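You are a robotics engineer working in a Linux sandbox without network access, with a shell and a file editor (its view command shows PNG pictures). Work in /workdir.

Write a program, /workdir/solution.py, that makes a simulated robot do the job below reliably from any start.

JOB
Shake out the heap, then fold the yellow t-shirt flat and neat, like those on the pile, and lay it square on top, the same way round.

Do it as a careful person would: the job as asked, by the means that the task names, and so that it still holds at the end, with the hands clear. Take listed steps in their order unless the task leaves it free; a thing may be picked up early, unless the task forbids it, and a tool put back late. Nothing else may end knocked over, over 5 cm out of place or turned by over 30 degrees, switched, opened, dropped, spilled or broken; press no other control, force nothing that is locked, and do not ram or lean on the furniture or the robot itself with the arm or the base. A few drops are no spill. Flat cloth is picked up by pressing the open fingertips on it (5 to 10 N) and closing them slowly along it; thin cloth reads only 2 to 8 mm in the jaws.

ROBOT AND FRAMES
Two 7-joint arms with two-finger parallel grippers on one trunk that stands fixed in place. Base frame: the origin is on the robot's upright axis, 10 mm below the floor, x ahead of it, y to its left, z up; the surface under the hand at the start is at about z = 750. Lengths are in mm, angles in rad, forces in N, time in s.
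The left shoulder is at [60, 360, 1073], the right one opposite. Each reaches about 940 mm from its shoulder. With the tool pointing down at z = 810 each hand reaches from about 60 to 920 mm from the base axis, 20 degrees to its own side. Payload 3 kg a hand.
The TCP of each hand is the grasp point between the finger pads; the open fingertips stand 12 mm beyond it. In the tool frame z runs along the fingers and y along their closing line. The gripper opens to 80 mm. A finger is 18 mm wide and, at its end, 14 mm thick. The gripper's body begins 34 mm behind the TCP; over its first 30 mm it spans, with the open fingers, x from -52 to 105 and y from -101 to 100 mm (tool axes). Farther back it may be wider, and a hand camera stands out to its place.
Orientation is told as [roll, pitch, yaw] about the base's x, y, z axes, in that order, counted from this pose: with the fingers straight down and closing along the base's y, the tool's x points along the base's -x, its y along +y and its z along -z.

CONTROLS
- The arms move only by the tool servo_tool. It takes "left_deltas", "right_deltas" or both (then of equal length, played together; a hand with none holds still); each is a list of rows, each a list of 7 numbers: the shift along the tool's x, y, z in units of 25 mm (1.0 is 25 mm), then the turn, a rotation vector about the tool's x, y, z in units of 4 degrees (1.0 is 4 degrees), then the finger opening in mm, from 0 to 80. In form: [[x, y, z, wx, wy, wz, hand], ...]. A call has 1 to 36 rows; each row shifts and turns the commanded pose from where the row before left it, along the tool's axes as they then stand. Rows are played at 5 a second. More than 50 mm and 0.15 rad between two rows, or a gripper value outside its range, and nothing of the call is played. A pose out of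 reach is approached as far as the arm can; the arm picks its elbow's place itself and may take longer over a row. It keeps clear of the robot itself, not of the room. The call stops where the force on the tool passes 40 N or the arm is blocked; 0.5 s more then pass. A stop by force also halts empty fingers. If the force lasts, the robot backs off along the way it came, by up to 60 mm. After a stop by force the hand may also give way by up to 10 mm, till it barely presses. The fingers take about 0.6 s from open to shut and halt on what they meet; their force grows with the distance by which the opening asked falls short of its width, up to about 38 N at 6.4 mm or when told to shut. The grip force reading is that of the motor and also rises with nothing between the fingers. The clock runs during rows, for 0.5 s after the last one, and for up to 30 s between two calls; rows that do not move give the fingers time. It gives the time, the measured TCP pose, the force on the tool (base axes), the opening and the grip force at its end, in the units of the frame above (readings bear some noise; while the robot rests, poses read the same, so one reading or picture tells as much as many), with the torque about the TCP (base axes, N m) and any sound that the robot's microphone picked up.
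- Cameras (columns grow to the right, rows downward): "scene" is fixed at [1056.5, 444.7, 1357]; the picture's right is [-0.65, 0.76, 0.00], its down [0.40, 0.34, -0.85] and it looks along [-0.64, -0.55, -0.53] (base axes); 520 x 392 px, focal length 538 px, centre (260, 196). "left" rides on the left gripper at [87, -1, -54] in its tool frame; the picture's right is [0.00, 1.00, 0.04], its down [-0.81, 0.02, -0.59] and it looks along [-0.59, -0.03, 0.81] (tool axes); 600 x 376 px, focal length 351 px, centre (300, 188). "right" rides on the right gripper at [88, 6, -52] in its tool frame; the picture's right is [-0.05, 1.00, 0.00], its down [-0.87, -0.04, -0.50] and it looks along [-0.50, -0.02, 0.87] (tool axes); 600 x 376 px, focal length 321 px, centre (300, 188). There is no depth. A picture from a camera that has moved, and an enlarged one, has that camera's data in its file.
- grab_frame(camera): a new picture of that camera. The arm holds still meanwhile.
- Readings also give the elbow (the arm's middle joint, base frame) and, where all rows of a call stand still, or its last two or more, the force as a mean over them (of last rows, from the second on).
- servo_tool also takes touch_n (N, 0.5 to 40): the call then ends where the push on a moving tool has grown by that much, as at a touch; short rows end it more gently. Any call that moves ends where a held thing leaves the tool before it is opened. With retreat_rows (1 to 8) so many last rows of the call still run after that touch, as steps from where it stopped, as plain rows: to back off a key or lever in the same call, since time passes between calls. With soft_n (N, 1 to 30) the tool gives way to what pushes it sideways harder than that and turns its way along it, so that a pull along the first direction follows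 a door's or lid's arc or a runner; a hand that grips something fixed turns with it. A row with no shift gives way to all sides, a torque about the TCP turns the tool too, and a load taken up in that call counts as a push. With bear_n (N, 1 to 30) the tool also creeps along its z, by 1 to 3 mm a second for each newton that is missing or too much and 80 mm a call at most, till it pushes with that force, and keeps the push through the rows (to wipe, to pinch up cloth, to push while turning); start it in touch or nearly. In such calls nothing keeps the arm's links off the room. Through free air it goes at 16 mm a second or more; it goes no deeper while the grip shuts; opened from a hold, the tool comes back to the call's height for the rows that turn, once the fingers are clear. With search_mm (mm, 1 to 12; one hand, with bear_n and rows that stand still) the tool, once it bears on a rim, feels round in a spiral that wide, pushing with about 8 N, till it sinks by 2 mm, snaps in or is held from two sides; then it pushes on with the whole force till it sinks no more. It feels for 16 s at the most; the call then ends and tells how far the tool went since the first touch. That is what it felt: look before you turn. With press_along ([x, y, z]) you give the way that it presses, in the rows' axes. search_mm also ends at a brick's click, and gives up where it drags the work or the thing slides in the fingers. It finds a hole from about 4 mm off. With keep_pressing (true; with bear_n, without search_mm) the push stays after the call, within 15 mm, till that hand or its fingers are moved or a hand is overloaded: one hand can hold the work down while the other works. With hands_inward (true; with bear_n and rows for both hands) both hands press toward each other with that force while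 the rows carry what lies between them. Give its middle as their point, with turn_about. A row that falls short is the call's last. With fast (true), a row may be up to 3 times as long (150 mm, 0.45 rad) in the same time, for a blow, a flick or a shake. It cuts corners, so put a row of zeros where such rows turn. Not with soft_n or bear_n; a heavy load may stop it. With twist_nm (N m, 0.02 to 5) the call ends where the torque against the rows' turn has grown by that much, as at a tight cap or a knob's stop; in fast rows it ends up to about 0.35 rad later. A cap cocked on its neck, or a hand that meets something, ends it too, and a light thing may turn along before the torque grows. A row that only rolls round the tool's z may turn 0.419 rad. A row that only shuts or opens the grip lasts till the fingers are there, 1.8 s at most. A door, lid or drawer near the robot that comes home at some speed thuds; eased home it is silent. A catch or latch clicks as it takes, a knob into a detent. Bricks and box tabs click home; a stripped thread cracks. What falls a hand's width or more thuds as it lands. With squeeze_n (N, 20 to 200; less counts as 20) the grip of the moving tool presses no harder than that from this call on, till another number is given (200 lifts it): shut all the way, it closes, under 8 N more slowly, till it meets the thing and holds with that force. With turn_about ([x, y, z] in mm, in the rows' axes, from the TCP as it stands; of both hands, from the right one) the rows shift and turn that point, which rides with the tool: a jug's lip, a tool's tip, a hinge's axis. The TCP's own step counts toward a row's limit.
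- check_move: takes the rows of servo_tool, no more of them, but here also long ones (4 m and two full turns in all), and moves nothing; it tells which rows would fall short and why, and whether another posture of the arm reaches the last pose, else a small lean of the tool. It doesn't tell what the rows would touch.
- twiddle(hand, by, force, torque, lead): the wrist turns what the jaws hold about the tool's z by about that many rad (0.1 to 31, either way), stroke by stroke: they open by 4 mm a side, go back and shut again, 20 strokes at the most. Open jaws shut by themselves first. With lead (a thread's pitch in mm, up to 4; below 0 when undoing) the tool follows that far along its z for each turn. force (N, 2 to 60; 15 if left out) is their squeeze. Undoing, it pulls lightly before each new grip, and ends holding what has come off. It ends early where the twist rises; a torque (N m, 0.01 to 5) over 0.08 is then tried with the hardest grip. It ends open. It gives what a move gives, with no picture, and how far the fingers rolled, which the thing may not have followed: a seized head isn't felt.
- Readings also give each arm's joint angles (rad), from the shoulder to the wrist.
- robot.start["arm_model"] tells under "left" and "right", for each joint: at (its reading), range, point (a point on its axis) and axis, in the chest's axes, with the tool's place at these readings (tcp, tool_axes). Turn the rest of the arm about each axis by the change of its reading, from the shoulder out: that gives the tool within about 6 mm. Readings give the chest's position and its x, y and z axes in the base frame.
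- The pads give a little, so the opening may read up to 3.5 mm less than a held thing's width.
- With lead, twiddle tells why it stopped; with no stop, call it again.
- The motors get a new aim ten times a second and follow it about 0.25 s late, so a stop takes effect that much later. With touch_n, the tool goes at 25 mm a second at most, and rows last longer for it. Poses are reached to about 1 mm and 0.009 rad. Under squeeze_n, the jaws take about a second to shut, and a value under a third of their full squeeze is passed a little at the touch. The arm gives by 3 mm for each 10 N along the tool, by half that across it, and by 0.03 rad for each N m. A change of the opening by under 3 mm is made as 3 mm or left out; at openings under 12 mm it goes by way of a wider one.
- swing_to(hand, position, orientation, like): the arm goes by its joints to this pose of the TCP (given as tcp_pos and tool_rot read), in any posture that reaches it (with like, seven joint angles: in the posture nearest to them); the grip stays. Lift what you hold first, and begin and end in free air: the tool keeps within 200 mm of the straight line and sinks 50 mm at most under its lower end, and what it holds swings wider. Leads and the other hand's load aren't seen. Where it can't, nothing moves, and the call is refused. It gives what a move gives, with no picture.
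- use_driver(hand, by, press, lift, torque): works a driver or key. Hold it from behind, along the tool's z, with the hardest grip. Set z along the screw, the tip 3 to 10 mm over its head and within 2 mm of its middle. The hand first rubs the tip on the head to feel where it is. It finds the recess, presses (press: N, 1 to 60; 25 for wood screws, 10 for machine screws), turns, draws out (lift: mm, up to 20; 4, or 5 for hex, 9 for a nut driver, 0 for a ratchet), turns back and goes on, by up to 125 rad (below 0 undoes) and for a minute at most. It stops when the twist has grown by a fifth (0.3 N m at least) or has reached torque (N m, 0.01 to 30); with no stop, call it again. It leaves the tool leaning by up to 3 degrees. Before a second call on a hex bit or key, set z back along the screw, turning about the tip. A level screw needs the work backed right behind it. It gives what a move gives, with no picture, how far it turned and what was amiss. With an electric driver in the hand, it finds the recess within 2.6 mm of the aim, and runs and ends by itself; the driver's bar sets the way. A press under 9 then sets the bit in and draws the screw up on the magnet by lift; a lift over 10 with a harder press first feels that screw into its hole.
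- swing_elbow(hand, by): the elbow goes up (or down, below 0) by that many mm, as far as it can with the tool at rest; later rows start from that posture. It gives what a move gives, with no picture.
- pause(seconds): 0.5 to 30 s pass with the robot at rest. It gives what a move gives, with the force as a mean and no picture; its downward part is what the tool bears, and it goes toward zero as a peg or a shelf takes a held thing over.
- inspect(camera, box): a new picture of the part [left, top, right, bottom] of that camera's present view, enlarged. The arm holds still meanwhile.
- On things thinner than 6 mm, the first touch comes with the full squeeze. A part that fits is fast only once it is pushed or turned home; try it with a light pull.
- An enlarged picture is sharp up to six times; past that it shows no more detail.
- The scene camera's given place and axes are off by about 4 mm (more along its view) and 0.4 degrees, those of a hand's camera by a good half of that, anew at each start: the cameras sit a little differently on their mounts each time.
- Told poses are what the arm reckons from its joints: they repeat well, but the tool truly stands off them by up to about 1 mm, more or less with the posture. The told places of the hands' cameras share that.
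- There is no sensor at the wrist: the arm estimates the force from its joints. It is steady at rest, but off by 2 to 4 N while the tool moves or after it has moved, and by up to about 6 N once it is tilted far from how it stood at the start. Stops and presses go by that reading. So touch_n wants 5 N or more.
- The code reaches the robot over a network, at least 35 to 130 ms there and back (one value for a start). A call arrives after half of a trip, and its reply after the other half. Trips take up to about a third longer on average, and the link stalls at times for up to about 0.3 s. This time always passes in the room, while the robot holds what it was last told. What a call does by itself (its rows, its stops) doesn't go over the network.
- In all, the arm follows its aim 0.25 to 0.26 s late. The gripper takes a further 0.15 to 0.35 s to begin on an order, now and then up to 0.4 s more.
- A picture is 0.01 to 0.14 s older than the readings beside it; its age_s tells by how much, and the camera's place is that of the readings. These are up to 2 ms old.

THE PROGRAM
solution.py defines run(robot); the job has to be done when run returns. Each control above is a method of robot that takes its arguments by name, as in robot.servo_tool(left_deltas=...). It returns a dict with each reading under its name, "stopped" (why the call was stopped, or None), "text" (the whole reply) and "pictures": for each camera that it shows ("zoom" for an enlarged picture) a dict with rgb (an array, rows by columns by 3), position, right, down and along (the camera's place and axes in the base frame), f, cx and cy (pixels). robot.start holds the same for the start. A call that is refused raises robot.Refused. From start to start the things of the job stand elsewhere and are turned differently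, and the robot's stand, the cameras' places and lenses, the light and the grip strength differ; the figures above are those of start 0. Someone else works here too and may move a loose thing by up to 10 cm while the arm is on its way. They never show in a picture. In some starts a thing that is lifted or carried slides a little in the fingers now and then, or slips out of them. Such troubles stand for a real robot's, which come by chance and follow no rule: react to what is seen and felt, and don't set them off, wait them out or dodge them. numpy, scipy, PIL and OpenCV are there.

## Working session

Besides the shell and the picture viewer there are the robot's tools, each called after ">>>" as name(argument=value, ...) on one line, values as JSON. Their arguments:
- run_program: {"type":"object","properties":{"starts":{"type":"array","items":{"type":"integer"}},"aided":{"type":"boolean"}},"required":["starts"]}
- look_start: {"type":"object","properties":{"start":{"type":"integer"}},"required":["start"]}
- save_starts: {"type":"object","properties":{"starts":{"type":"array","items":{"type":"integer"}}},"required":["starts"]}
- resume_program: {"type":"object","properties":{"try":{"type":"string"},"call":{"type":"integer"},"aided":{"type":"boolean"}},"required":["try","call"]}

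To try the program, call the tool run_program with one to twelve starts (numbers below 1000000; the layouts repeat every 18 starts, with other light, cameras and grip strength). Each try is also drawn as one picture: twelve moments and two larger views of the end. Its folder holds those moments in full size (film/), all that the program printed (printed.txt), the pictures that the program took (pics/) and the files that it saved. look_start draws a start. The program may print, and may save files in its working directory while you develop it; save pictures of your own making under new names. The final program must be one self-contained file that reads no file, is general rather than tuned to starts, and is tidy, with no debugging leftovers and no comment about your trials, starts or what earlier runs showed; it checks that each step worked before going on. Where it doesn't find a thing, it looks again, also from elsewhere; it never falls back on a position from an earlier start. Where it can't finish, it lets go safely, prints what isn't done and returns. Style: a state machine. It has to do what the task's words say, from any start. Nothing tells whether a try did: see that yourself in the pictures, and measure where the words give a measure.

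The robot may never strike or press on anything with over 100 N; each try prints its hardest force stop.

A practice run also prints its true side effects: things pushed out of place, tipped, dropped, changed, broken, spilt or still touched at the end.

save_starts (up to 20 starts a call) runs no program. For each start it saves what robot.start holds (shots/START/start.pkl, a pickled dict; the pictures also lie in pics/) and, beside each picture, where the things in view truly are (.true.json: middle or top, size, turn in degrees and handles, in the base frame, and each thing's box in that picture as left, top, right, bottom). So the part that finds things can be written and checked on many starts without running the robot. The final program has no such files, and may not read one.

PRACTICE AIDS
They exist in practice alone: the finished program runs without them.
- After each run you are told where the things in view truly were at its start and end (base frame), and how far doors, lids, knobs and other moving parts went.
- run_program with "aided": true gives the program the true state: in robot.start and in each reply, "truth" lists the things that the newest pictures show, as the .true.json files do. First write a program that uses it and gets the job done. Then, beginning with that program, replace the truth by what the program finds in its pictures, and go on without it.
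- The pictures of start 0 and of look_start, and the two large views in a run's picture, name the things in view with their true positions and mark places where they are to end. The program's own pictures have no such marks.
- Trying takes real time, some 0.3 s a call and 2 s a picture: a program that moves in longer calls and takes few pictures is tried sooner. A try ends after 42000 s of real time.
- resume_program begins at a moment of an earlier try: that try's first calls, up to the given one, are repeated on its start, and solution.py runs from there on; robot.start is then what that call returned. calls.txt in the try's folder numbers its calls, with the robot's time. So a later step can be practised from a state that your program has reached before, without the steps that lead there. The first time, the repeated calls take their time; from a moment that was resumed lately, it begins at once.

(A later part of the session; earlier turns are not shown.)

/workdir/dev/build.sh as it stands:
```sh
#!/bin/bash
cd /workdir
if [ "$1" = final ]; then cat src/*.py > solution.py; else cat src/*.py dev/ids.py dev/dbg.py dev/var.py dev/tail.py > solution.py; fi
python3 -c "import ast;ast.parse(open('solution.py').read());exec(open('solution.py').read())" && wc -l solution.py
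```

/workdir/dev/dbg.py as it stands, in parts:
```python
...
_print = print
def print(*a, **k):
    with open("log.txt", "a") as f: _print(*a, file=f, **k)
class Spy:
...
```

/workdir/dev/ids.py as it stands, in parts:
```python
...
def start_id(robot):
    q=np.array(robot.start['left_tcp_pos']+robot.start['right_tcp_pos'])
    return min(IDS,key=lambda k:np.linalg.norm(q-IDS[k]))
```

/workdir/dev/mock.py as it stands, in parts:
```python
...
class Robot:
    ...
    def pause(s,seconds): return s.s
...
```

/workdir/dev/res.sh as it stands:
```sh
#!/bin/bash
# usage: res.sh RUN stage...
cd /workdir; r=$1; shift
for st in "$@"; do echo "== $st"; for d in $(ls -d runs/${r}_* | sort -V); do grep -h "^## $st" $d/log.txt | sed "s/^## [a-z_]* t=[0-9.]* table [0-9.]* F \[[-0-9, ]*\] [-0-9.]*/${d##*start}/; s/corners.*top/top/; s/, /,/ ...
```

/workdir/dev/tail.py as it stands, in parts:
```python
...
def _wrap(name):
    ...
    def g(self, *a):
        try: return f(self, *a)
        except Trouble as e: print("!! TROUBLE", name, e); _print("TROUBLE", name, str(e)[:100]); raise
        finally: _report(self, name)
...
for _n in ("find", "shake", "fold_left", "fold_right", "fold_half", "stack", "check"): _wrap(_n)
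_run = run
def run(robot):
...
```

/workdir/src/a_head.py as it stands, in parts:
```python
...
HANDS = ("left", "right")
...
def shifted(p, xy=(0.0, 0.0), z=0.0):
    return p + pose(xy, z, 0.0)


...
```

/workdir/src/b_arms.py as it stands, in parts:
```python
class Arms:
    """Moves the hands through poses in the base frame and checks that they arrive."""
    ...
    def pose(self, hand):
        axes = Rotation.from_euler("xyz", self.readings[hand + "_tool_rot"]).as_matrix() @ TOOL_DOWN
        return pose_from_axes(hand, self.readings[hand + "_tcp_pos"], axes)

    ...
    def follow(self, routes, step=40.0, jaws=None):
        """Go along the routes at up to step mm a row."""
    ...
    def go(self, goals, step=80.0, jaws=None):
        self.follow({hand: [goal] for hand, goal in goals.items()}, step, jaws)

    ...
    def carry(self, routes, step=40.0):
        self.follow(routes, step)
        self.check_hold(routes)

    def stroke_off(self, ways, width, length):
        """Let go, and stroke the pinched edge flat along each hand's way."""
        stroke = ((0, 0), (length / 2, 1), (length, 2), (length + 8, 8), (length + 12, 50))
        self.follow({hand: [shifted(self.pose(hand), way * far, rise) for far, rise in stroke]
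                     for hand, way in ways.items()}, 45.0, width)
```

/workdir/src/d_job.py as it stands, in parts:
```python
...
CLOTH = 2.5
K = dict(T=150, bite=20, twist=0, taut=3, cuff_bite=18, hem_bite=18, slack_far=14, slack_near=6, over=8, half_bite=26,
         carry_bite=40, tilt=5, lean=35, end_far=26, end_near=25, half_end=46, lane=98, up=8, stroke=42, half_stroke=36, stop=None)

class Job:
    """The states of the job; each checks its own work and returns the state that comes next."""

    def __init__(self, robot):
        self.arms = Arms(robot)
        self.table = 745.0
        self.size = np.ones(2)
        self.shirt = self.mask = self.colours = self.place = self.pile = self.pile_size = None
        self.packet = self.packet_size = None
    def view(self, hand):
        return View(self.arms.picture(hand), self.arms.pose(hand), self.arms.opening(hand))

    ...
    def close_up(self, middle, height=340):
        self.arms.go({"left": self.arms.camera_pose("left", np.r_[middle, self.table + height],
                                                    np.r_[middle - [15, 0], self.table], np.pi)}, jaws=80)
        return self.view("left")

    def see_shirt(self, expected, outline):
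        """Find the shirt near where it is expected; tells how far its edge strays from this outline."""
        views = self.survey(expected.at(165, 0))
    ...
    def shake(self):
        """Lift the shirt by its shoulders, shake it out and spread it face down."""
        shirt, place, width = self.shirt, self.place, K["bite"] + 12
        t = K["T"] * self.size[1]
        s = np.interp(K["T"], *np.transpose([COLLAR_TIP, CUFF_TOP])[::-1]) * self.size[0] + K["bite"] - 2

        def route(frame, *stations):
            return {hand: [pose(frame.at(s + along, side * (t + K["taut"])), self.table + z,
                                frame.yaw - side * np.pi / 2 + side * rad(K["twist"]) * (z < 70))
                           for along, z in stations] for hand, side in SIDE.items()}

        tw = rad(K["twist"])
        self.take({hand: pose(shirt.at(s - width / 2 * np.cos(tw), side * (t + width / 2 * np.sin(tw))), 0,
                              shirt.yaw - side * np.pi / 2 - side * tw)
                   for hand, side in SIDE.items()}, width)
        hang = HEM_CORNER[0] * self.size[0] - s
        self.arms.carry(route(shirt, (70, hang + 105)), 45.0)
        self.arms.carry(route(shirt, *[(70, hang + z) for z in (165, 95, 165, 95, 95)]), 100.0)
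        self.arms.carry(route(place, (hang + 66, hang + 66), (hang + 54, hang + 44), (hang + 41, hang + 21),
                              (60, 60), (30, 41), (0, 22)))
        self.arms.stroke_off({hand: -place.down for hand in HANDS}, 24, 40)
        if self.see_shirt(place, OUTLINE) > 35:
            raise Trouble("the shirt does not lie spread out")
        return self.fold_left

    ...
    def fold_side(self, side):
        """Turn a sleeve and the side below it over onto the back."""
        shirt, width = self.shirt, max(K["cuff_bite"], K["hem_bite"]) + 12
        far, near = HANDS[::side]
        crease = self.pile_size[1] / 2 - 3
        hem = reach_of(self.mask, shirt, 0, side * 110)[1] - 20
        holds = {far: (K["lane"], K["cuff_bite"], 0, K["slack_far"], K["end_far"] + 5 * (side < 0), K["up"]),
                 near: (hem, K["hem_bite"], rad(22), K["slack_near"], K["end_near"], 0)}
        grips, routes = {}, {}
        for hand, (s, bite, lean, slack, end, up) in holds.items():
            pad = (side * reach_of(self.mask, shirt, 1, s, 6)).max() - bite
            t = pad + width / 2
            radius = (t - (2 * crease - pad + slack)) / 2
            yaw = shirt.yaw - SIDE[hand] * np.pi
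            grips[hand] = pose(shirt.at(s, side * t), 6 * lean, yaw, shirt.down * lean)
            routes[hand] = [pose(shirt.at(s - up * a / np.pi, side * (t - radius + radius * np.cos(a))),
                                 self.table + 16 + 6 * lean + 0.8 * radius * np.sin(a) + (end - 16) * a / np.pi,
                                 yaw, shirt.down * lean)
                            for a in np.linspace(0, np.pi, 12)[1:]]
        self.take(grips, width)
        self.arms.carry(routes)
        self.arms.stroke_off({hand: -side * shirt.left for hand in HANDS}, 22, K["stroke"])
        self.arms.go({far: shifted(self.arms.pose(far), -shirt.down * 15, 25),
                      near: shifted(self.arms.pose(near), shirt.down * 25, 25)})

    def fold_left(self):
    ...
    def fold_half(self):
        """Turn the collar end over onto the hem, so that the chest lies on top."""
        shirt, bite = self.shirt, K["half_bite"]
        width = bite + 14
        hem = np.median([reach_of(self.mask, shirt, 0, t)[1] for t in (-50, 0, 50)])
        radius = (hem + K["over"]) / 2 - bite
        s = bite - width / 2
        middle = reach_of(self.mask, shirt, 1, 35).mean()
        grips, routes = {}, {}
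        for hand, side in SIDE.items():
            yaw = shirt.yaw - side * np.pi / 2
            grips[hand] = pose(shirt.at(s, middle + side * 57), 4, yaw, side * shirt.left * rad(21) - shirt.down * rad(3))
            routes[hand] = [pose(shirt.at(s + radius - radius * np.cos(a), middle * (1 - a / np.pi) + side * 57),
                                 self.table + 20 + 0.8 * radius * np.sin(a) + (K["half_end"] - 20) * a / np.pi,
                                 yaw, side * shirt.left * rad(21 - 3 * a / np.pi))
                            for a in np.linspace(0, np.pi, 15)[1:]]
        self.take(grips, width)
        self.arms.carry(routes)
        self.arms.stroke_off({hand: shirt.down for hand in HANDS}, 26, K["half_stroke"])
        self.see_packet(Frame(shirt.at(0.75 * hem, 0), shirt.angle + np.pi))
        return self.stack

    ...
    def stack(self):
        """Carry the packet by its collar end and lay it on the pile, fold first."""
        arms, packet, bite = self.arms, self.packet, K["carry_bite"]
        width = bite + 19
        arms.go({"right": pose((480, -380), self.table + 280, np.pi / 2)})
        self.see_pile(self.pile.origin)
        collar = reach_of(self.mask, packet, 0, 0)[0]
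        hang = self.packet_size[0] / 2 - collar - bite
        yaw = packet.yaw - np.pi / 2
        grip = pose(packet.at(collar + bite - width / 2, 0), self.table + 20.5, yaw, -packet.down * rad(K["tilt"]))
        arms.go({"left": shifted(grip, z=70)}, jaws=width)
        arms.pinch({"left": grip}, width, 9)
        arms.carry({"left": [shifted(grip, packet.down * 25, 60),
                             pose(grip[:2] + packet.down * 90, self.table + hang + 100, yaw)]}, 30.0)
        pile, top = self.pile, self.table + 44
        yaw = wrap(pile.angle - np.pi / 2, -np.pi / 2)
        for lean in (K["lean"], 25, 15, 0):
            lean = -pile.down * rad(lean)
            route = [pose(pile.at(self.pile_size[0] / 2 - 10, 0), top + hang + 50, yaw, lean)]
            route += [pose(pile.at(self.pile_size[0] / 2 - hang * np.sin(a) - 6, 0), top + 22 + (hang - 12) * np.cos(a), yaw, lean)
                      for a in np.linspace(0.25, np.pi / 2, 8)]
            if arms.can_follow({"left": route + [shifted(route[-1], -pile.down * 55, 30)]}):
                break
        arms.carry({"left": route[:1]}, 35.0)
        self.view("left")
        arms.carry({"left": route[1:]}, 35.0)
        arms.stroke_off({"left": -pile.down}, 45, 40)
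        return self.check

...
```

>>> run_program(starts=[1,2,3,4,5,6,7,8,15,101,119,137], aided=true)

```text
start 1: the program ran to its end; ended at 28 s after 18 calls; force stops 0; side effects: child tee is still touched; picture: runs/011_start1/film.png
truly, at the start (base frame, mm): yellow t-shirt middle [677.0, 28.0, 736.0], its own corners (two of the hem, then the upper outer ends) [[817.0, -150.0, 736.0], [888.0, 110.0, 738.0], [647.0, 253.0, 737.0], [537.0, -151.0, 737.0]], the middle of its top edge [522.0, 70.0, 735.0], 100% lying open; folded blue t-shirt middle [748.0, 481.0, 770.0]; folded green t-shirt middle [740.0, 477.0, 751.0]; linen board middle [741.0, 478.0, 738.0], turned 64.0 degrees
truly, at the end (base frame, mm): yellow t-shirt middle [664.0, 34.0, 736.0], its own corners (two of the hem, then the upper outer ends) [[803.0, -142.0, 736.0], [870.0, 119.0, 739.0], [640.0, 259.0, 736.0], [528.0, -141.0, 743.0]], the middle of its top edge [518.0, 72.0, 735.0], 100% lying open; folded green t-shirt middle [740.0, 477.0, 751.0]; linen board middle [741.0, 478.0, 738.0], turned 64.0 degrees; folded blue t-shirt middle [748.0, 481.0, 770.0]
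TROUBLE shake the left hand does not hold the cloth
wall 133

start 2: the program ran to its end; ended at 53 s after 32 calls; force stops 0; side effects: none; picture: runs/011_start2/film.png
truly, at the start (base frame, mm): yellow t-shirt middle [678.0, 6.0, 750.0], its own corners (two of the hem, then the upper outer ends) [[892.0, -68.0, 750.0], [811.0, 189.0, 752.0], [531.0, 179.0, 751.0], [657.0, -219.0, 751.0]], the middle of its top edge [524.0, -42.0, 749.0], 100% lying open; folded blue t-shirt middle [619.0, 399.0, 784.0]; folded green t-shirt middle [619.0, 390.0, 765.0]; linen board middle [619.0, 391.0, 752.0], turned 132.0 degrees
truly, at the end (base frame, mm): yellow t-shirt middle [664.0, -21.0, 753.0], its own corners (two of the hem, then the upper outer ends) [[491.0, -141.0, 749.0], [488.0, 1.0, 762.0], [757.0, -39.0, 757.0], [761.0, -195.0, 757.0]], the middle of its top edge [819.0, 13.0, 750.0], 77% lying open; folded green t-shirt middle [619.0, 390.0, 765.0]
TROUBLE fold_left the left hand fell short by 24 mm
wall 337

start 3: the program ran to its end; ended at 130 s after 70 calls; force stops 0; side effects: none; picture: runs/011_start3/film.png
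truly, at the start (base frame, mm): yellow t-shirt middle [556.0, 27.0, 734.0], its own corners (two of the hem, then the upper outer ends) [[769.0, -51.0, 734.0], [692.0, 207.0, 736.0], [413.0, 203.0, 735.0], [531.0, -198.0, 735.0]], the middle of its top edge [402.0, -19.0, 733.0], 100% lying open; linen board middle [503.0, 395.0, 736.0], turned 119.0 degrees
truly, at the end (base frame, mm): yellow t-shirt middle [563.0, 357.0, 777.0], its own corners (two of the hem, then the upper outer ends) [[579.0, 250.0, 746.0], [568.0, 260.0, 746.0], [537.0, 341.0, 795.0], [546.0, 341.0, 800.0]], the middle of its top edge [471.0, 382.0, 779.0], 31% lying open; folded blue t-shirt middle [505.0, 402.0, 767.0]; folded green t-shirt middle [503.0, 394.0, 749.0]; linen board middle [503.0, 395.0, 736.0], turned 119.0 degrees
wall 1214

start 4: the program ran to its end; ended at 25 s after 18 calls; force stops 0; side effects: child tee is still touched; picture: runs/011_start4/film.png
truly, at the start (base frame, mm): yellow t-shirt middle [632.0, 6.0, 739.0], its own corners (two of the hem, then the upper outer ends) [[850.0, -57.0, 739.0], [756.0, 196.0, 741.0], [477.0, 172.0, 740.0], [622.0, -220.0, 740.0]], the middle of its top edge [481.0, -49.0, 738.0], 100% lying open; folded blue t-shirt middle [488.0, 354.0, 773.0]; folded green t-shirt middle [485.0, 346.0, 754.0]; linen board middle [485.0, 347.0, 741.0], turned 108.0 degrees
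truly, at the end (base frame, mm): yellow t-shirt middle [622.0, 2.0, 739.0], its own corners (two of the hem, then the upper outer ends) [[838.0, -60.0, 739.0], [743.0, 192.0, 739.0], [464.0, 166.0, 739.0], [612.0, -222.0, 740.0]], the middle of its top edge [480.0, -53.0, 738.0], 100% lying open; folded green t-shirt middle [485.0, 346.0, 754.0]; linen board middle [485.0, 347.0, 741.0], turned 108.0 degrees; folded blue t-shirt middle [488.0, 354.0, 773.0]
TROUBLE shake the left hand does not hold the cloth
wall 122

start 5: the program ran to its end; ended at 127 s after 70 calls; force stops 0; side effects: none; picture: runs/011_start5/film.png
truly, at the start (base frame, mm): yellow t-shirt middle [619.0, 15.0, 749.0], its own corners (two of the hem, then the upper outer ends) [[783.0, -142.0, 749.0], [817.0, 125.0, 751.0], [559.0, 234.0, 750.0], [506.0, -181.0, 750.0]], the middle of its top edge [460.0, 36.0, 749.0], 100% lying open; folded blue t-shirt middle [664.0, 372.0, 784.0]; folded green t-shirt middle [656.0, 371.0, 764.0]; linen board middle [656.0, 372.0, 751.0], turned 48.0 degrees
truly, at the end (base frame, mm): yellow t-shirt middle [677.0, 316.0, 794.0], its own corners (two of the hem, then the upper outer ends) [[682.0, 181.0, 762.0], [652.0, 214.0, 759.0], [615.0, 372.0, 808.0], [657.0, 398.0, 796.0]], the middle of its top edge [630.0, 402.0, 794.0], 35% lying open; folded blue t-shirt middle [662.0, 375.0, 782.0]; folded green t-shirt middle [654.0, 373.0, 764.0]; linen board middle [656.0, 372.0, 751.0], turned 48.0 degrees
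wall 1168

start 6: the program ran to its end; ended at 28 s after 18 calls; force stops 0; side effects: child tee is still touched; picture: runs/011_start6/film.png
truly, at the start (base frame, mm): yellow t-shirt middle [688.0, 3.0, 752.0], its own corners (two of the hem, then the upper outer ends) [[861.0, -142.0, 752.0], [877.0, 126.0, 755.0], [612.0, 217.0, 753.0], [588.0, -201.0, 753.0]], the middle of its top edge [527.0, 12.0, 752.0], 100% lying open; folded blue t-shirt middle [646.0, 403.0, 787.0]; folded green t-shirt middle [638.0, 400.0, 767.0]; linen board middle [639.0, 401.0, 754.0], turned 58.0 degrees
truly, at the end (base frame, mm): yellow t-shirt middle [674.0, 4.0, 752.0], its own corners (two of the hem, then the upper outer ends) [[845.0, -140.0, 753.0], [859.0, 129.0, 755.0], [603.0, 220.0, 753.0], [578.0, -203.0, 753.0]], the middle of its top edge [524.0, 13.0, 752.0], 100% lying open; linen board middle [639.0, 401.0, 754.0], turned 58.0 degrees; folded green t-shirt middle [638.0, 400.0, 767.0]; folded blue t-shirt middle [646.0, 403.0, 787.0]
TROUBLE shake the left hand does not hold the cloth
wall 105

start 7: the program ran to its end; ended at 128 s after 70 calls; force stops 0; side effects: none; picture: runs/011_start7/film.png
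truly, at the start (base frame, mm): yellow t-shirt middle [651.0, 13.0, 746.0], its own corners (two of the hem, then the upper outer ends) [[833.0, -122.0, 745.0], [833.0, 147.0, 748.0], [563.0, 222.0, 746.0], [563.0, -196.0, 746.0]], the middle of its top edge [490.0, 13.0, 745.0], 100% lying open; folded blue t-shirt middle [673.0, 436.0, 780.0]; folded green t-shirt middle [665.0, 436.0, 761.0]; linen board middle [666.0, 436.0, 747.0], turned 44.0 degrees
truly, at the end (base frame, mm): yellow t-shirt middle [678.0, 358.0, 786.0], its own corners (two of the hem, then the upper outer ends) [[571.0, 292.0, 753.0], [621.0, 262.0, 758.0], [642.0, 347.0, 790.0], [681.0, 455.0, 794.0]], the middle of its top edge [637.0, 477.0, 791.0], 33% lying open; folded blue t-shirt middle [672.0, 438.0, 779.0]; folded green t-shirt middle [664.0, 436.0, 760.0]; linen board middle [666.0, 436.0, 747.0], turned 44.0 degrees
wall 1082

start 8: the program ran to its end; ended at 130 s after 70 calls; force stops 0; side effects: none; picture: runs/011_start8/film.png
truly, at the start (base frame, mm): yellow t-shirt middle [662.0, 51.0, 750.0], its own corners (two of the hem, then the upper outer ends) [[864.0, -52.0, 749.0], [820.0, 213.0, 752.0], [543.0, 241.0, 755.0], [611.0, -170.0, 751.0]], the middle of its top edge [504.0, 24.0, 749.0], 100% lying open; folded blue t-shirt middle [582.0, 400.0, 784.0]; folded green t-shirt middle [583.0, 391.0, 765.0]; linen board middle [582.0, 392.0, 751.0], turned 134.0 degrees
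truly, at the end (base frame, mm): yellow t-shirt middle [607.0, 410.0, 812.0], its own corners (two of the hem, then the upper outer ends) [[562.0, 362.0, 806.0], [589.0, 435.0, 802.0], [586.0, 369.0, 816.0], [620.0, 394.0, 808.0]], the middle of its top edge [546.0, 375.0, 799.0], 25% lying open; folded blue t-shirt middle [581.0, 399.0, 783.0]; folded green t-shirt middle [582.0, 391.0, 764.0]; linen board middle [582.0, 392.0, 751.0], turned 134.0 degrees
wall 1149

start 15: the program ran to its end; ended at 96 s after 50 calls; force stops 0; side effects: child tee is still touched; picture: runs/011_start15/film.png
truly, at the start (base frame, mm): yellow t-shirt middle [531.0, 8.0, 741.0], its own corners (two of the hem, then the upper outer ends) [[691.0, -152.0, 741.0], [731.0, 114.0, 743.0], [475.0, 227.0, 742.0], [414.0, -186.0, 742.0]], the middle of its top edge [372.0, 31.0, 740.0], 100% lying open; folded blue t-shirt middle [630.0, 333.0, 775.0]; folded green t-shirt middle [624.0, 326.0, 756.0]; linen board middle [625.0, 327.0, 743.0], turned 87.0 degrees
truly, at the end (base frame, mm): yellow t-shirt middle [614.0, -1.0, 758.0], its own corners (two of the hem, then the upper outer ends) [[453.0, -38.0, 753.0], [444.0, -15.0, 755.0], [714.0, -24.0, 757.0], [660.0, 48.0, 803.0]], the middle of its top edge [732.0, 7.0, 816.0], 44% lying open; folded blue t-shirt middle [630.0, 333.0, 775.0]; folded green t-shirt middle [624.0, 326.0, 756.0]; linen board middle [625.0, 327.0, 743.0], turned 87.0 degrees
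TROUBLE fold_half stopped in row 5 (right hand): the held thing left the tool; the commanded pose is now the measured 
wall 603

start 101: the program ran to its end; ended at 122 s after 69 calls; force stops 0; side effects: none; picture: runs/011_start101/film.png
truly, at the start (base frame, mm): yellow t-shirt middle [512.0, -13.0, 745.0], its own corners (two of the hem, then the upper outer ends) [[683.0, -161.0, 745.0], [704.0, 107.0, 748.0], [441.0, 202.0, 746.0], [408.0, -214.0, 746.0]], the middle of its top edge [352.0, 0.0, 745.0], 100% lying open; folded blue t-shirt middle [501.0, 416.0, 780.0]; folded green t-shirt middle [494.0, 411.0, 761.0]; linen board middle [495.0, 412.0, 747.0], turned 80.0 degrees
truly, at the end (base frame, mm): yellow t-shirt middle [542.0, 363.0, 789.0], its own corners (two of the hem, then the upper outer ends) [[575.0, 247.0, 754.0], [538.0, 263.0, 754.0], [472.0, 396.0, 798.0], [526.0, 322.0, 779.0]], the middle of its top edge [453.0, 412.0, 791.0], 31% lying open; folded blue t-shirt middle [499.0, 417.0, 779.0]; folded green t-shirt middle [493.0, 411.0, 760.0]; linen board middle [495.0, 412.0, 747.0], turned 80.0 degrees
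TROUBLE check the left hand fell short by 43 mm
wall 994

start 119: the program ran to its end; ended at 79 s after 46 calls; force stops 0; side effects: none; picture: runs/011_start119/film.png
truly, at the start (base frame, mm): yellow t-shirt middle [512.0, -13.0, 745.0], its own corners (two of the hem, then the upper outer ends) [[683.0, -162.0, 745.0], [704.0, 107.0, 748.0], [441.0, 202.0, 746.0], [408.0, -215.0, 746.0]], the middle of its top edge [352.0, 0.0, 745.0], 100% lying open; folded blue t-shirt middle [501.0, 416.0, 780.0]; folded green t-shirt middle [494.0, 411.0, 761.0]; linen board middle [495.0, 412.0, 747.0], turned 80.0 degrees
truly, at the end (base frame, mm): yellow t-shirt middle [609.0, 5.0, 752.0], its own corners (two of the hem, then the upper outer ends) [[431.0, 18.0, 762.0], [439.0, 41.0, 772.0], [687.0, -52.0, 755.0], [698.0, -7.0, 778.0]], the middle of its top edge [761.0, -23.0, 745.0], 44% lying open; folded blue t-shirt middle [501.0, 416.0, 780.0]
TROUBLE fold_right the right side is not folded in
wall 524

start 137: the program ran to its end; ended at 120 s after 69 calls; force stops 0; side effects: none; picture: runs/011_start137/film.png
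truly, at the start (base frame, mm): yellow t-shirt middle [512.0, -13.0, 745.0], its own corners (two of the hem, then the upper outer ends) [[683.0, -162.0, 745.0], [704.0, 107.0, 748.0], [441.0, 202.0, 746.0], [408.0, -215.0, 746.0]], the middle of its top edge [352.0, 0.0, 745.0], 100% lying open; folded blue t-shirt middle [501.0, 416.0, 780.0]; folded green t-shirt middle [494.0, 411.0, 761.0]; linen board middle [495.0, 412.0, 747.0], turned 80.0 degrees
truly, at the end (base frame, mm): yellow t-shirt middle [520.0, 380.0, 792.0], its own corners (two of the hem, then the upper outer ends) [[569.0, 232.0, 753.0], [518.0, 280.0, 754.0], [454.0, 389.0, 803.0], [472.0, 466.0, 793.0]], the middle of its top edge [514.0, 398.0, 807.0], 31% lying open; folded blue t-shirt middle [483.0, 421.0, 779.0]; folded green t-shirt middle [478.0, 415.0, 760.0]; linen board middle [495.0, 412.0, 747.0], turned 80.0 degrees
TROUBLE check the left hand fell short by 14 mm
wall 1109
```

```bash
cd /workdir && dev/res.sh 011 shake fold_right fold_half; grep -h 'stack/pinch/press' runs/011_*/log.txt | cut -c1-90; S="2 3 5 7 8 15 101 119 137" W=2000 python3 dev/tops.py 011 250 shake fold_left fold_right fold_half
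```

```text
== shake
1 offplace 295,55 168.9 | neck -3,-2,0 own 329,-131,1 323,138,4 64,211,1 64,-204,8 top 13
2 offplace -5,-16 -1.4 | neck 0,0,1 own 338,-131,1 338,135,3 68,204,7 71,-200,8 top 13
3 offplace 13,4 2.0 | neck 0,2,1 own 329,-128,1 314,135,10 80,188,1 75,-195,1 top 20
4 offplace 305,-48 -159.5 | neck 1,-5,1 own 334,-137,2 333,132,2 62,205,2 65,-210,3 top 10
5 offplace 13,0 0.8 | neck 14,0,4 own 323,-134,2 323,133,5 67,197,8 71,-196,13 top 31
6 offplace 280,34 173.0 | neck 0,-1,3 own 329,-134,4 327,135,6 66,211,4 66,-213,4 top 11
7 offplace 45,7 0.6 | neck 59,1,13 own 293,-136,2 293,130,6 26,198,10 24,-204,10 top 44
8 offplace 16,-2 -1.0 | neck -1,4,2 own 326,-131,2 328,135,5 85,187,2 71,-191,2 top 22
15 offplace 4,9 2.3 | neck 2,-1,4 own 337,-133,4 334,132,8 73,201,6 71,-206,8 top 18
101 offplace 9,1 0.8 | neck 9,-1,2 own 322,-131,2 319,133,8 75,196,12 57,-201,10 top 22
119 offplace 5,-15 -1.8 | neck -2,0,1 own 331,-126,1 327,130,11 80,196,5 68,-198,6 top 19
137 offplace 56,2 0.5 | neck 70,2,7 own 286,-132,2 284,131,8 27,203,10 23,-201,10 top 32
== fold_right
3 edges -81,76 -79,79 -81,80 -78,76 -76,72 | neck -3,1,1 own 322,-29,11 312,26,18 74,-26,13 71,23,27 top 38
5 edges -79,80 -77,76 -79,76 -75,77 -67,71 | neck -1,-3,4 own 303,-18,11 301,31,17 42,-37,7 54,38,19 top 35
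7 edges -66,74 -68,70 -72,65 -72,69 -69,75 | neck -7,1,2 own 323,-13,13 324,26,14 115,20,18 62,51,28 top 30
8 edges -68,73 -71,73 -73,71 -74,73 -73,72 | neck -5,1,2 own 317,-23,12 316,26,15 71,-19,8 60,46,14 top 40
15 edges -72,72 -71,73 -71,72 -71,70 -68,71 | neck -3,-4,2 own 324,-7,14 331,15,16 63,-46,10 66,55,16 top 30
101 edges -77,76 -71,74 -76,76 -76,76 -71,67 | neck -1,-11,2 own 312,-16,11 300,29,22 57,-30,9 66,27,28 top 40
119 edges -60,56 -60,61 -62,63 -62,62 -61,58 | neck -2,-20,1 own 330,3,18 323,26,28 70,-53,11 62,-7,34 top 36
137 ?Trouble('the shirt is not where it should be') | neck 63,-15,6 own 280,-31,15 275,24,15 28,-43,21 63,16,41 top 48
== fold_half
3 rect 0,0 0.0 size 170,157 over 15 | neck -86,4,1 own -49,-23,9 -37,29,9 -21,-7,5 43,-27,6 top 39
5 rect 0,0 0.0 size 170,155 over 11 | neck -70,-1,5 own -39,-20,10 -31,31,13 -43,-35,18 -45,20,9 top 38
7 rect 0,0 0.0 size 163,144 over 10 | neck -75,1,20 own -61,-20,11 -56,18,13 10,25,18 -24,-3,5 top 48
8 rect 0,0 0.0 size 162,148 over 6 | neck -80,7,8 own -55,-16,10 -49,32,8 -26,-12,21 11,-29,9 top 36
15 rect 167,0 0.0 size 338,142 over 11 | neck 30,19,78 own 309,-18,14 318,5,16 48,-11,20 101,61,66 top 110
101 rect 0,0 0.0 size 163,147 over 11 | neck -75,-14,13 own -54,-13,8 -47,26,9 -32,-25,24 -29,-44,9 top 34
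137 rect 0,0 0.0 size 146,157 over 10 | neck 9,-8,24 own -50,-44,10 -38,34,9 -45,-30,29 -56,15,1 top 52
[61] stack/pinch/press  t=107.3 r41 | l [430, 2, 763] Fz9 o3.4 g37 q0.2,0.6,0.5,2.3,-0.9,0
[61] stack/pinch/press  t=104.9 r61 | l [415, -7, 764] Fz9 o4.6 g39 q-1.7,-0.6,2.6,2.3,0.8
[61] stack/pinch/press  t=114.3 r141 | l [419, 0, 749] Fz8 o4.0 g6 q-1.5,-0.7,2.5,2.3,1.0,
[61] stack/pinch/press  t=115.0 r86 | l [431, -24, 767] Fz9 o4.3 g42 q2.8,-1.1,-2.0,2.2,-1
[61] stack/pinch/press  t=115.5 r58 | l [472, -18, 762] Fz9 o3.9 g29 q0.4,0.6,0.3,2.2,-0.6
[61] stack/pinch/press  t=116.2 r71 | l [459, 11, 765] Fz10 o5.2 g38 q-1.7,-0.7,2.5,2.2,0.
```

View /workdir/pics/sheet.png

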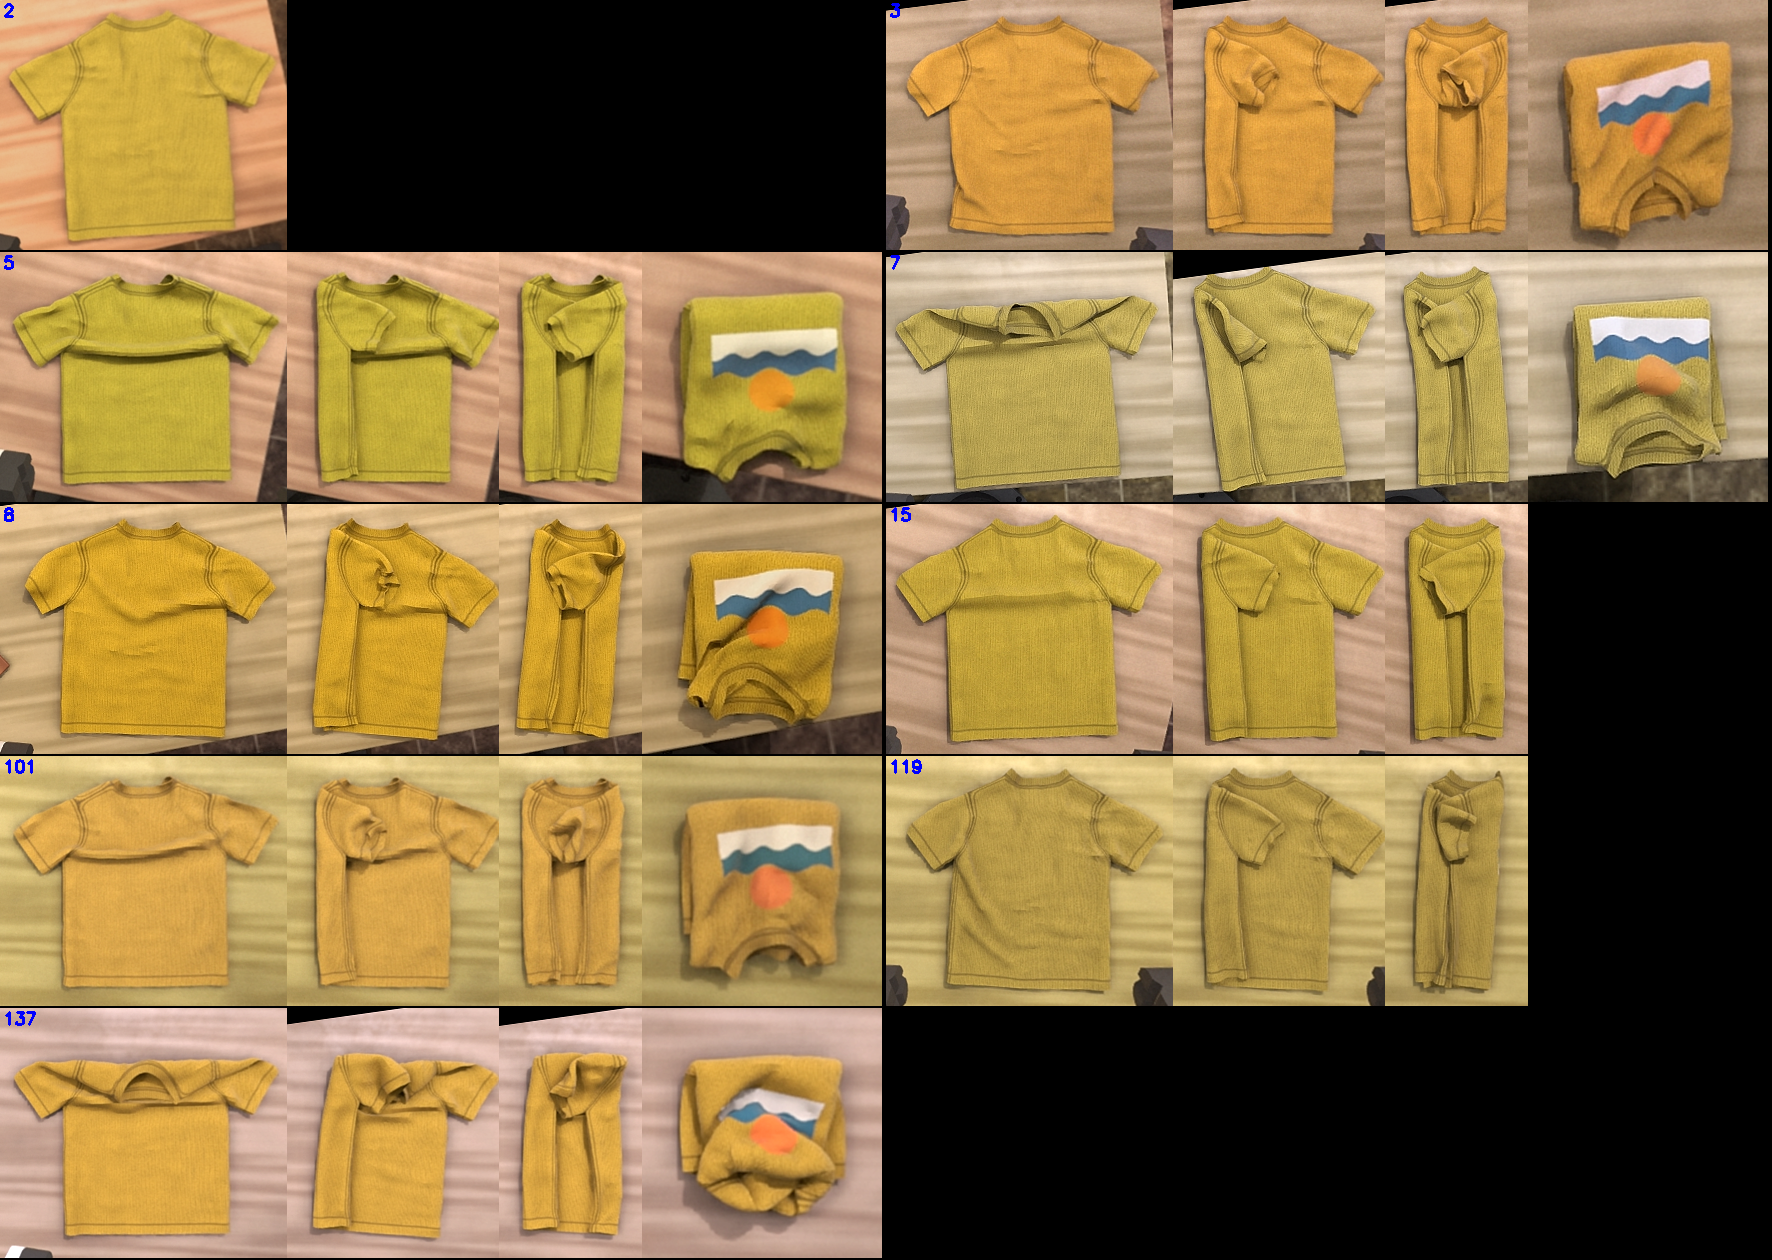

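```bash
cd /workdir && grep -E '^\[' runs/011_start2/log.txt | tail -1 | cut -c1-420; grep -E '^\[' runs/011_start101/log.txt | tail -1 | cut -c1-380; grep -E 'fold_half.*(press|carry)' runs/011_start15/log.txt | cut -c1-220
python3 - <<'E'
s=open('src/d_job.py').read()
a=s.index('K = dict(');b=s.index('class Job')
s=s[:a]+'''K = dict(T=142, bite=25, twist=0, taut=7, cuff_bite=20, hem_bite=20, slack_far=12, slack_near=4, over=14, half_bite=30,
         carry_bite=40, tilt=5, lean=35, end_far=28, end_near=27, half_end=42, lane=92, up=8, stop=None,
         side_open=32, side_path=((22, 1), (42, 3), (50, 12), (52, 50)), half_open=50, half_path=((4, 15), (10, 55)),
         pile_open=50, pile_path=((8, 6), (30, 35), (40, 70)))


'''+s[b:]
s=s.replace('for hand in HANDS}, 24, 40)','for hand in HANDS}, 24, ((20, 1), (40, 2), (48, 8), (52, 50)))')
s=s.replace('22, K["stroke"])','K["side_open"], K["side_path"])').replace('26, K["half_stroke"])','K["half_open"], K["half_path"])').replace('-pile.down}, 45, 40)','-pile.down}, K["pile_open"], K["pile_path"])')
s=s.replace('''        self.arms.go({far: shifted(self.arms.pose(far), -shirt.down * 15, 25),
                      near: shifted(self.arms.pose(near), shirt.down * 25, 25)})
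''','''        self.arms.go({near: shifted(self.arms.pose(near), shirt.down * 30, 25)})
''')
s=s.replace('''        self.arms.carry(routes)
        self.arms.stroke_off({hand: shirt.down''','''        self.view("left")
        self.arms.carry(routes)
        self.view("left")
        self.arms.stroke_off({hand: shirt.down''')
open('src/d_job.py','w').write(s)
s=open('src/b_arms.py').read()
a=s.index('    def stroke_off')
s=s[:a]+'''    def stroke_off(self, ways, width, stroke):
        """Let go and brush over the pinched edge, by (distance, rise) steps along each hand's way."""
        self.follow({hand: [shifted(self.pose(hand), way * far, rise) for far, rise in ((0, 0), *stroke)]
                     for hand, way in ways.items()}, 45.0, width)
'''
open('src/b_arms.py','w').write(s)
s=open('dev/tail.py').read()
s=s.replace('''        try: return f(self, *a)
''','''        d = {k: v for k, v in self.__dict__.items() if k != "arms"}
        open(f"state_{name}_{SPY.n}.bin", "wb").write(_zlib.compress(_pickle.dumps((_enc(d), name, SID, self.arms.jaws, self.arms.mounts, SPY.truth, {k: v for k, v in self.arms.readings.items() if k.startswith(("left_", "right_", "time"))}))))
        if K.get("stop") == name: return None
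        try: return f(self, *a)
''')
a=s.index('_run = run')
s=s[:a]+'''import zlib as _zlib, base64 as _b64
def _enc(v):
    if isinstance(v, (Frame, ClothColour)): return ("@", type(v).__name__, v.__dict__)
    if type(v) is dict: return {k: _enc(x) for k, x in v.items()}
    return v
def _dec(v):
    if type(v) is tuple and len(v) == 3 and isinstance(v[0], str) and v[0] == "@":
        o = object.__new__(globals()[v[1]]); o.__dict__.update(v[2]); return o
    if type(v) is dict: return {k: _dec(x) for k, x in v.items()}
    return v
_run = run
def run(robot):
    global SID
    t = _time.time()
    if "RESUME" in globals():
        rd = robot.pause(seconds=0.5)
        S = [_pickle.loads(_zlib.decompress(_b64.b64decode(b))) for b in RESUME]
        d, name, SID, jaws, mounts, truth, _ = min(S, key=lambda s: sum(np.linalg.norm(np.subtract(s[6][h + "_tcp_pos"], rd[h + "_tcp_pos"])) for h in HANDS))
        spy = Spy(robot); spy.truth.update(truth); spy.state = rd
        def init(self, robot): self.robot, self.readings, self.jaws, self.mounts = robot, rd, jaws, mounts
        Arms.__init__ = init
        def find(self):
            self.__dict__.update(_dec(d)); return getattr(self, name)
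        Job.find = find
    else:
        SID = start_id(robot); spy = Spy(robot)
    K.update(VARIANTS.get("all", {})); K.update(VARIANTS.get(SID, {})); print("## variant", VARIANTS.get("all"), VARIANTS.get(SID))
    _run(spy); _print("wall", round(_time.time() - t))
'''
open('dev/tail.py','w').write(s)
E
cat > dev/mkres.py <<'E'
# usage: mkres.py RUN state   -> appends RESUME to dev/var.py, prints call numbers
import sys,glob,base64
fs=sorted(glob.glob(f'runs/{sys.argv[1]}_*/state_{sys.argv[2]}_*.bin'))
open('dev/var.py','a').write('\nRESUME='+repr([base64.b64encode(open(f,'rb').read()).decode() for f in fs])+'\n')
print([(f.split('/')[1],int(f.split('_')[-1][:-4])) for f in fs])
E
cat > dev/var.py <<'E'
B=dict(half_open=36,half_path=((15,10),(35,16),(45,55)))
C=dict(half_open=70,half_path=((0,20),(0,55)),half_end=46)
N=dict(side_open=44,side_path=((6,12),(14,50)))
VARIANTS={"all":dict(stop="stack"),
3:dict(), 4:dict(B), 101:dict(C), 1:dict(N), 5:dict(B,**N), 8:dict(C,**N), 119:dict(B), 137:dict(),
2:dict(), 6:dict(B), 7:dict(C,**N), 15:dict(N)}
E
dev/build.sh; python3 dev/mock2.py 0 | tail -2
```

```text
[32] fold_left/fold_side  t=52.9 r2 | l [740, -70, 825] Fz-1 o22.1 g0 q0.6,1.4,-0.0,0.5,0.0,1.3,-2.5 | r [478, -30, 847] Fz-1 o22.1 g0 q0.6,0.3,-0.0,2.4,-1.0,0.2,-1.6 NOTE left hand out of reach, approached as far as the arm can: row 1 (row 1: the arm is stretched; short by 24.0 mm and 0.0 rad)
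[69] check/close_up  t=121.9 r1 | l [429, 428, 956] Fz-1 o80.0 g0 q1.8,1.7,-1.7,3.0,2.0,1.6,-3.6 NOTE left hand out of reach, approached as far as the arm can: row 4 (row 4: joint 2, 7 at its end (1 is at the shoulder); short by 14.0 mm and 0.262 rad)
[49] fold_half/take/pinch/press  t=93.6 r82 | l [754, 43, 756] Fz7 o4.3 g8 q0.4,1.1,-0.1,1.2,0.6,0.8,-1.6 | r [757, -66, 756] Fz7 o5.9 g4 q0.1,1.1,0.4,1.2,0.1,0.8,-1.4 
[50] fold_half/carry  t=95.6 r29 | l [697, 43, 855] Fz2 o3.5 g6 q0.3,0.7,0.2,1.7,0.3,0.7,-1.4 | r [700, -70, 853] Fz-0 o0.0 g19 q0.0,0.7,0.4,1.7,0.1,0.7,-1.3 NOTE stopped in row 5 (right hand): the held thing left the to
858 solution.py
## fold_half t=70.2 table 750.0 F [506, 0] 360.0 rect [0, 0] 0.0 size [168, 153] over 0 
wall 1
```

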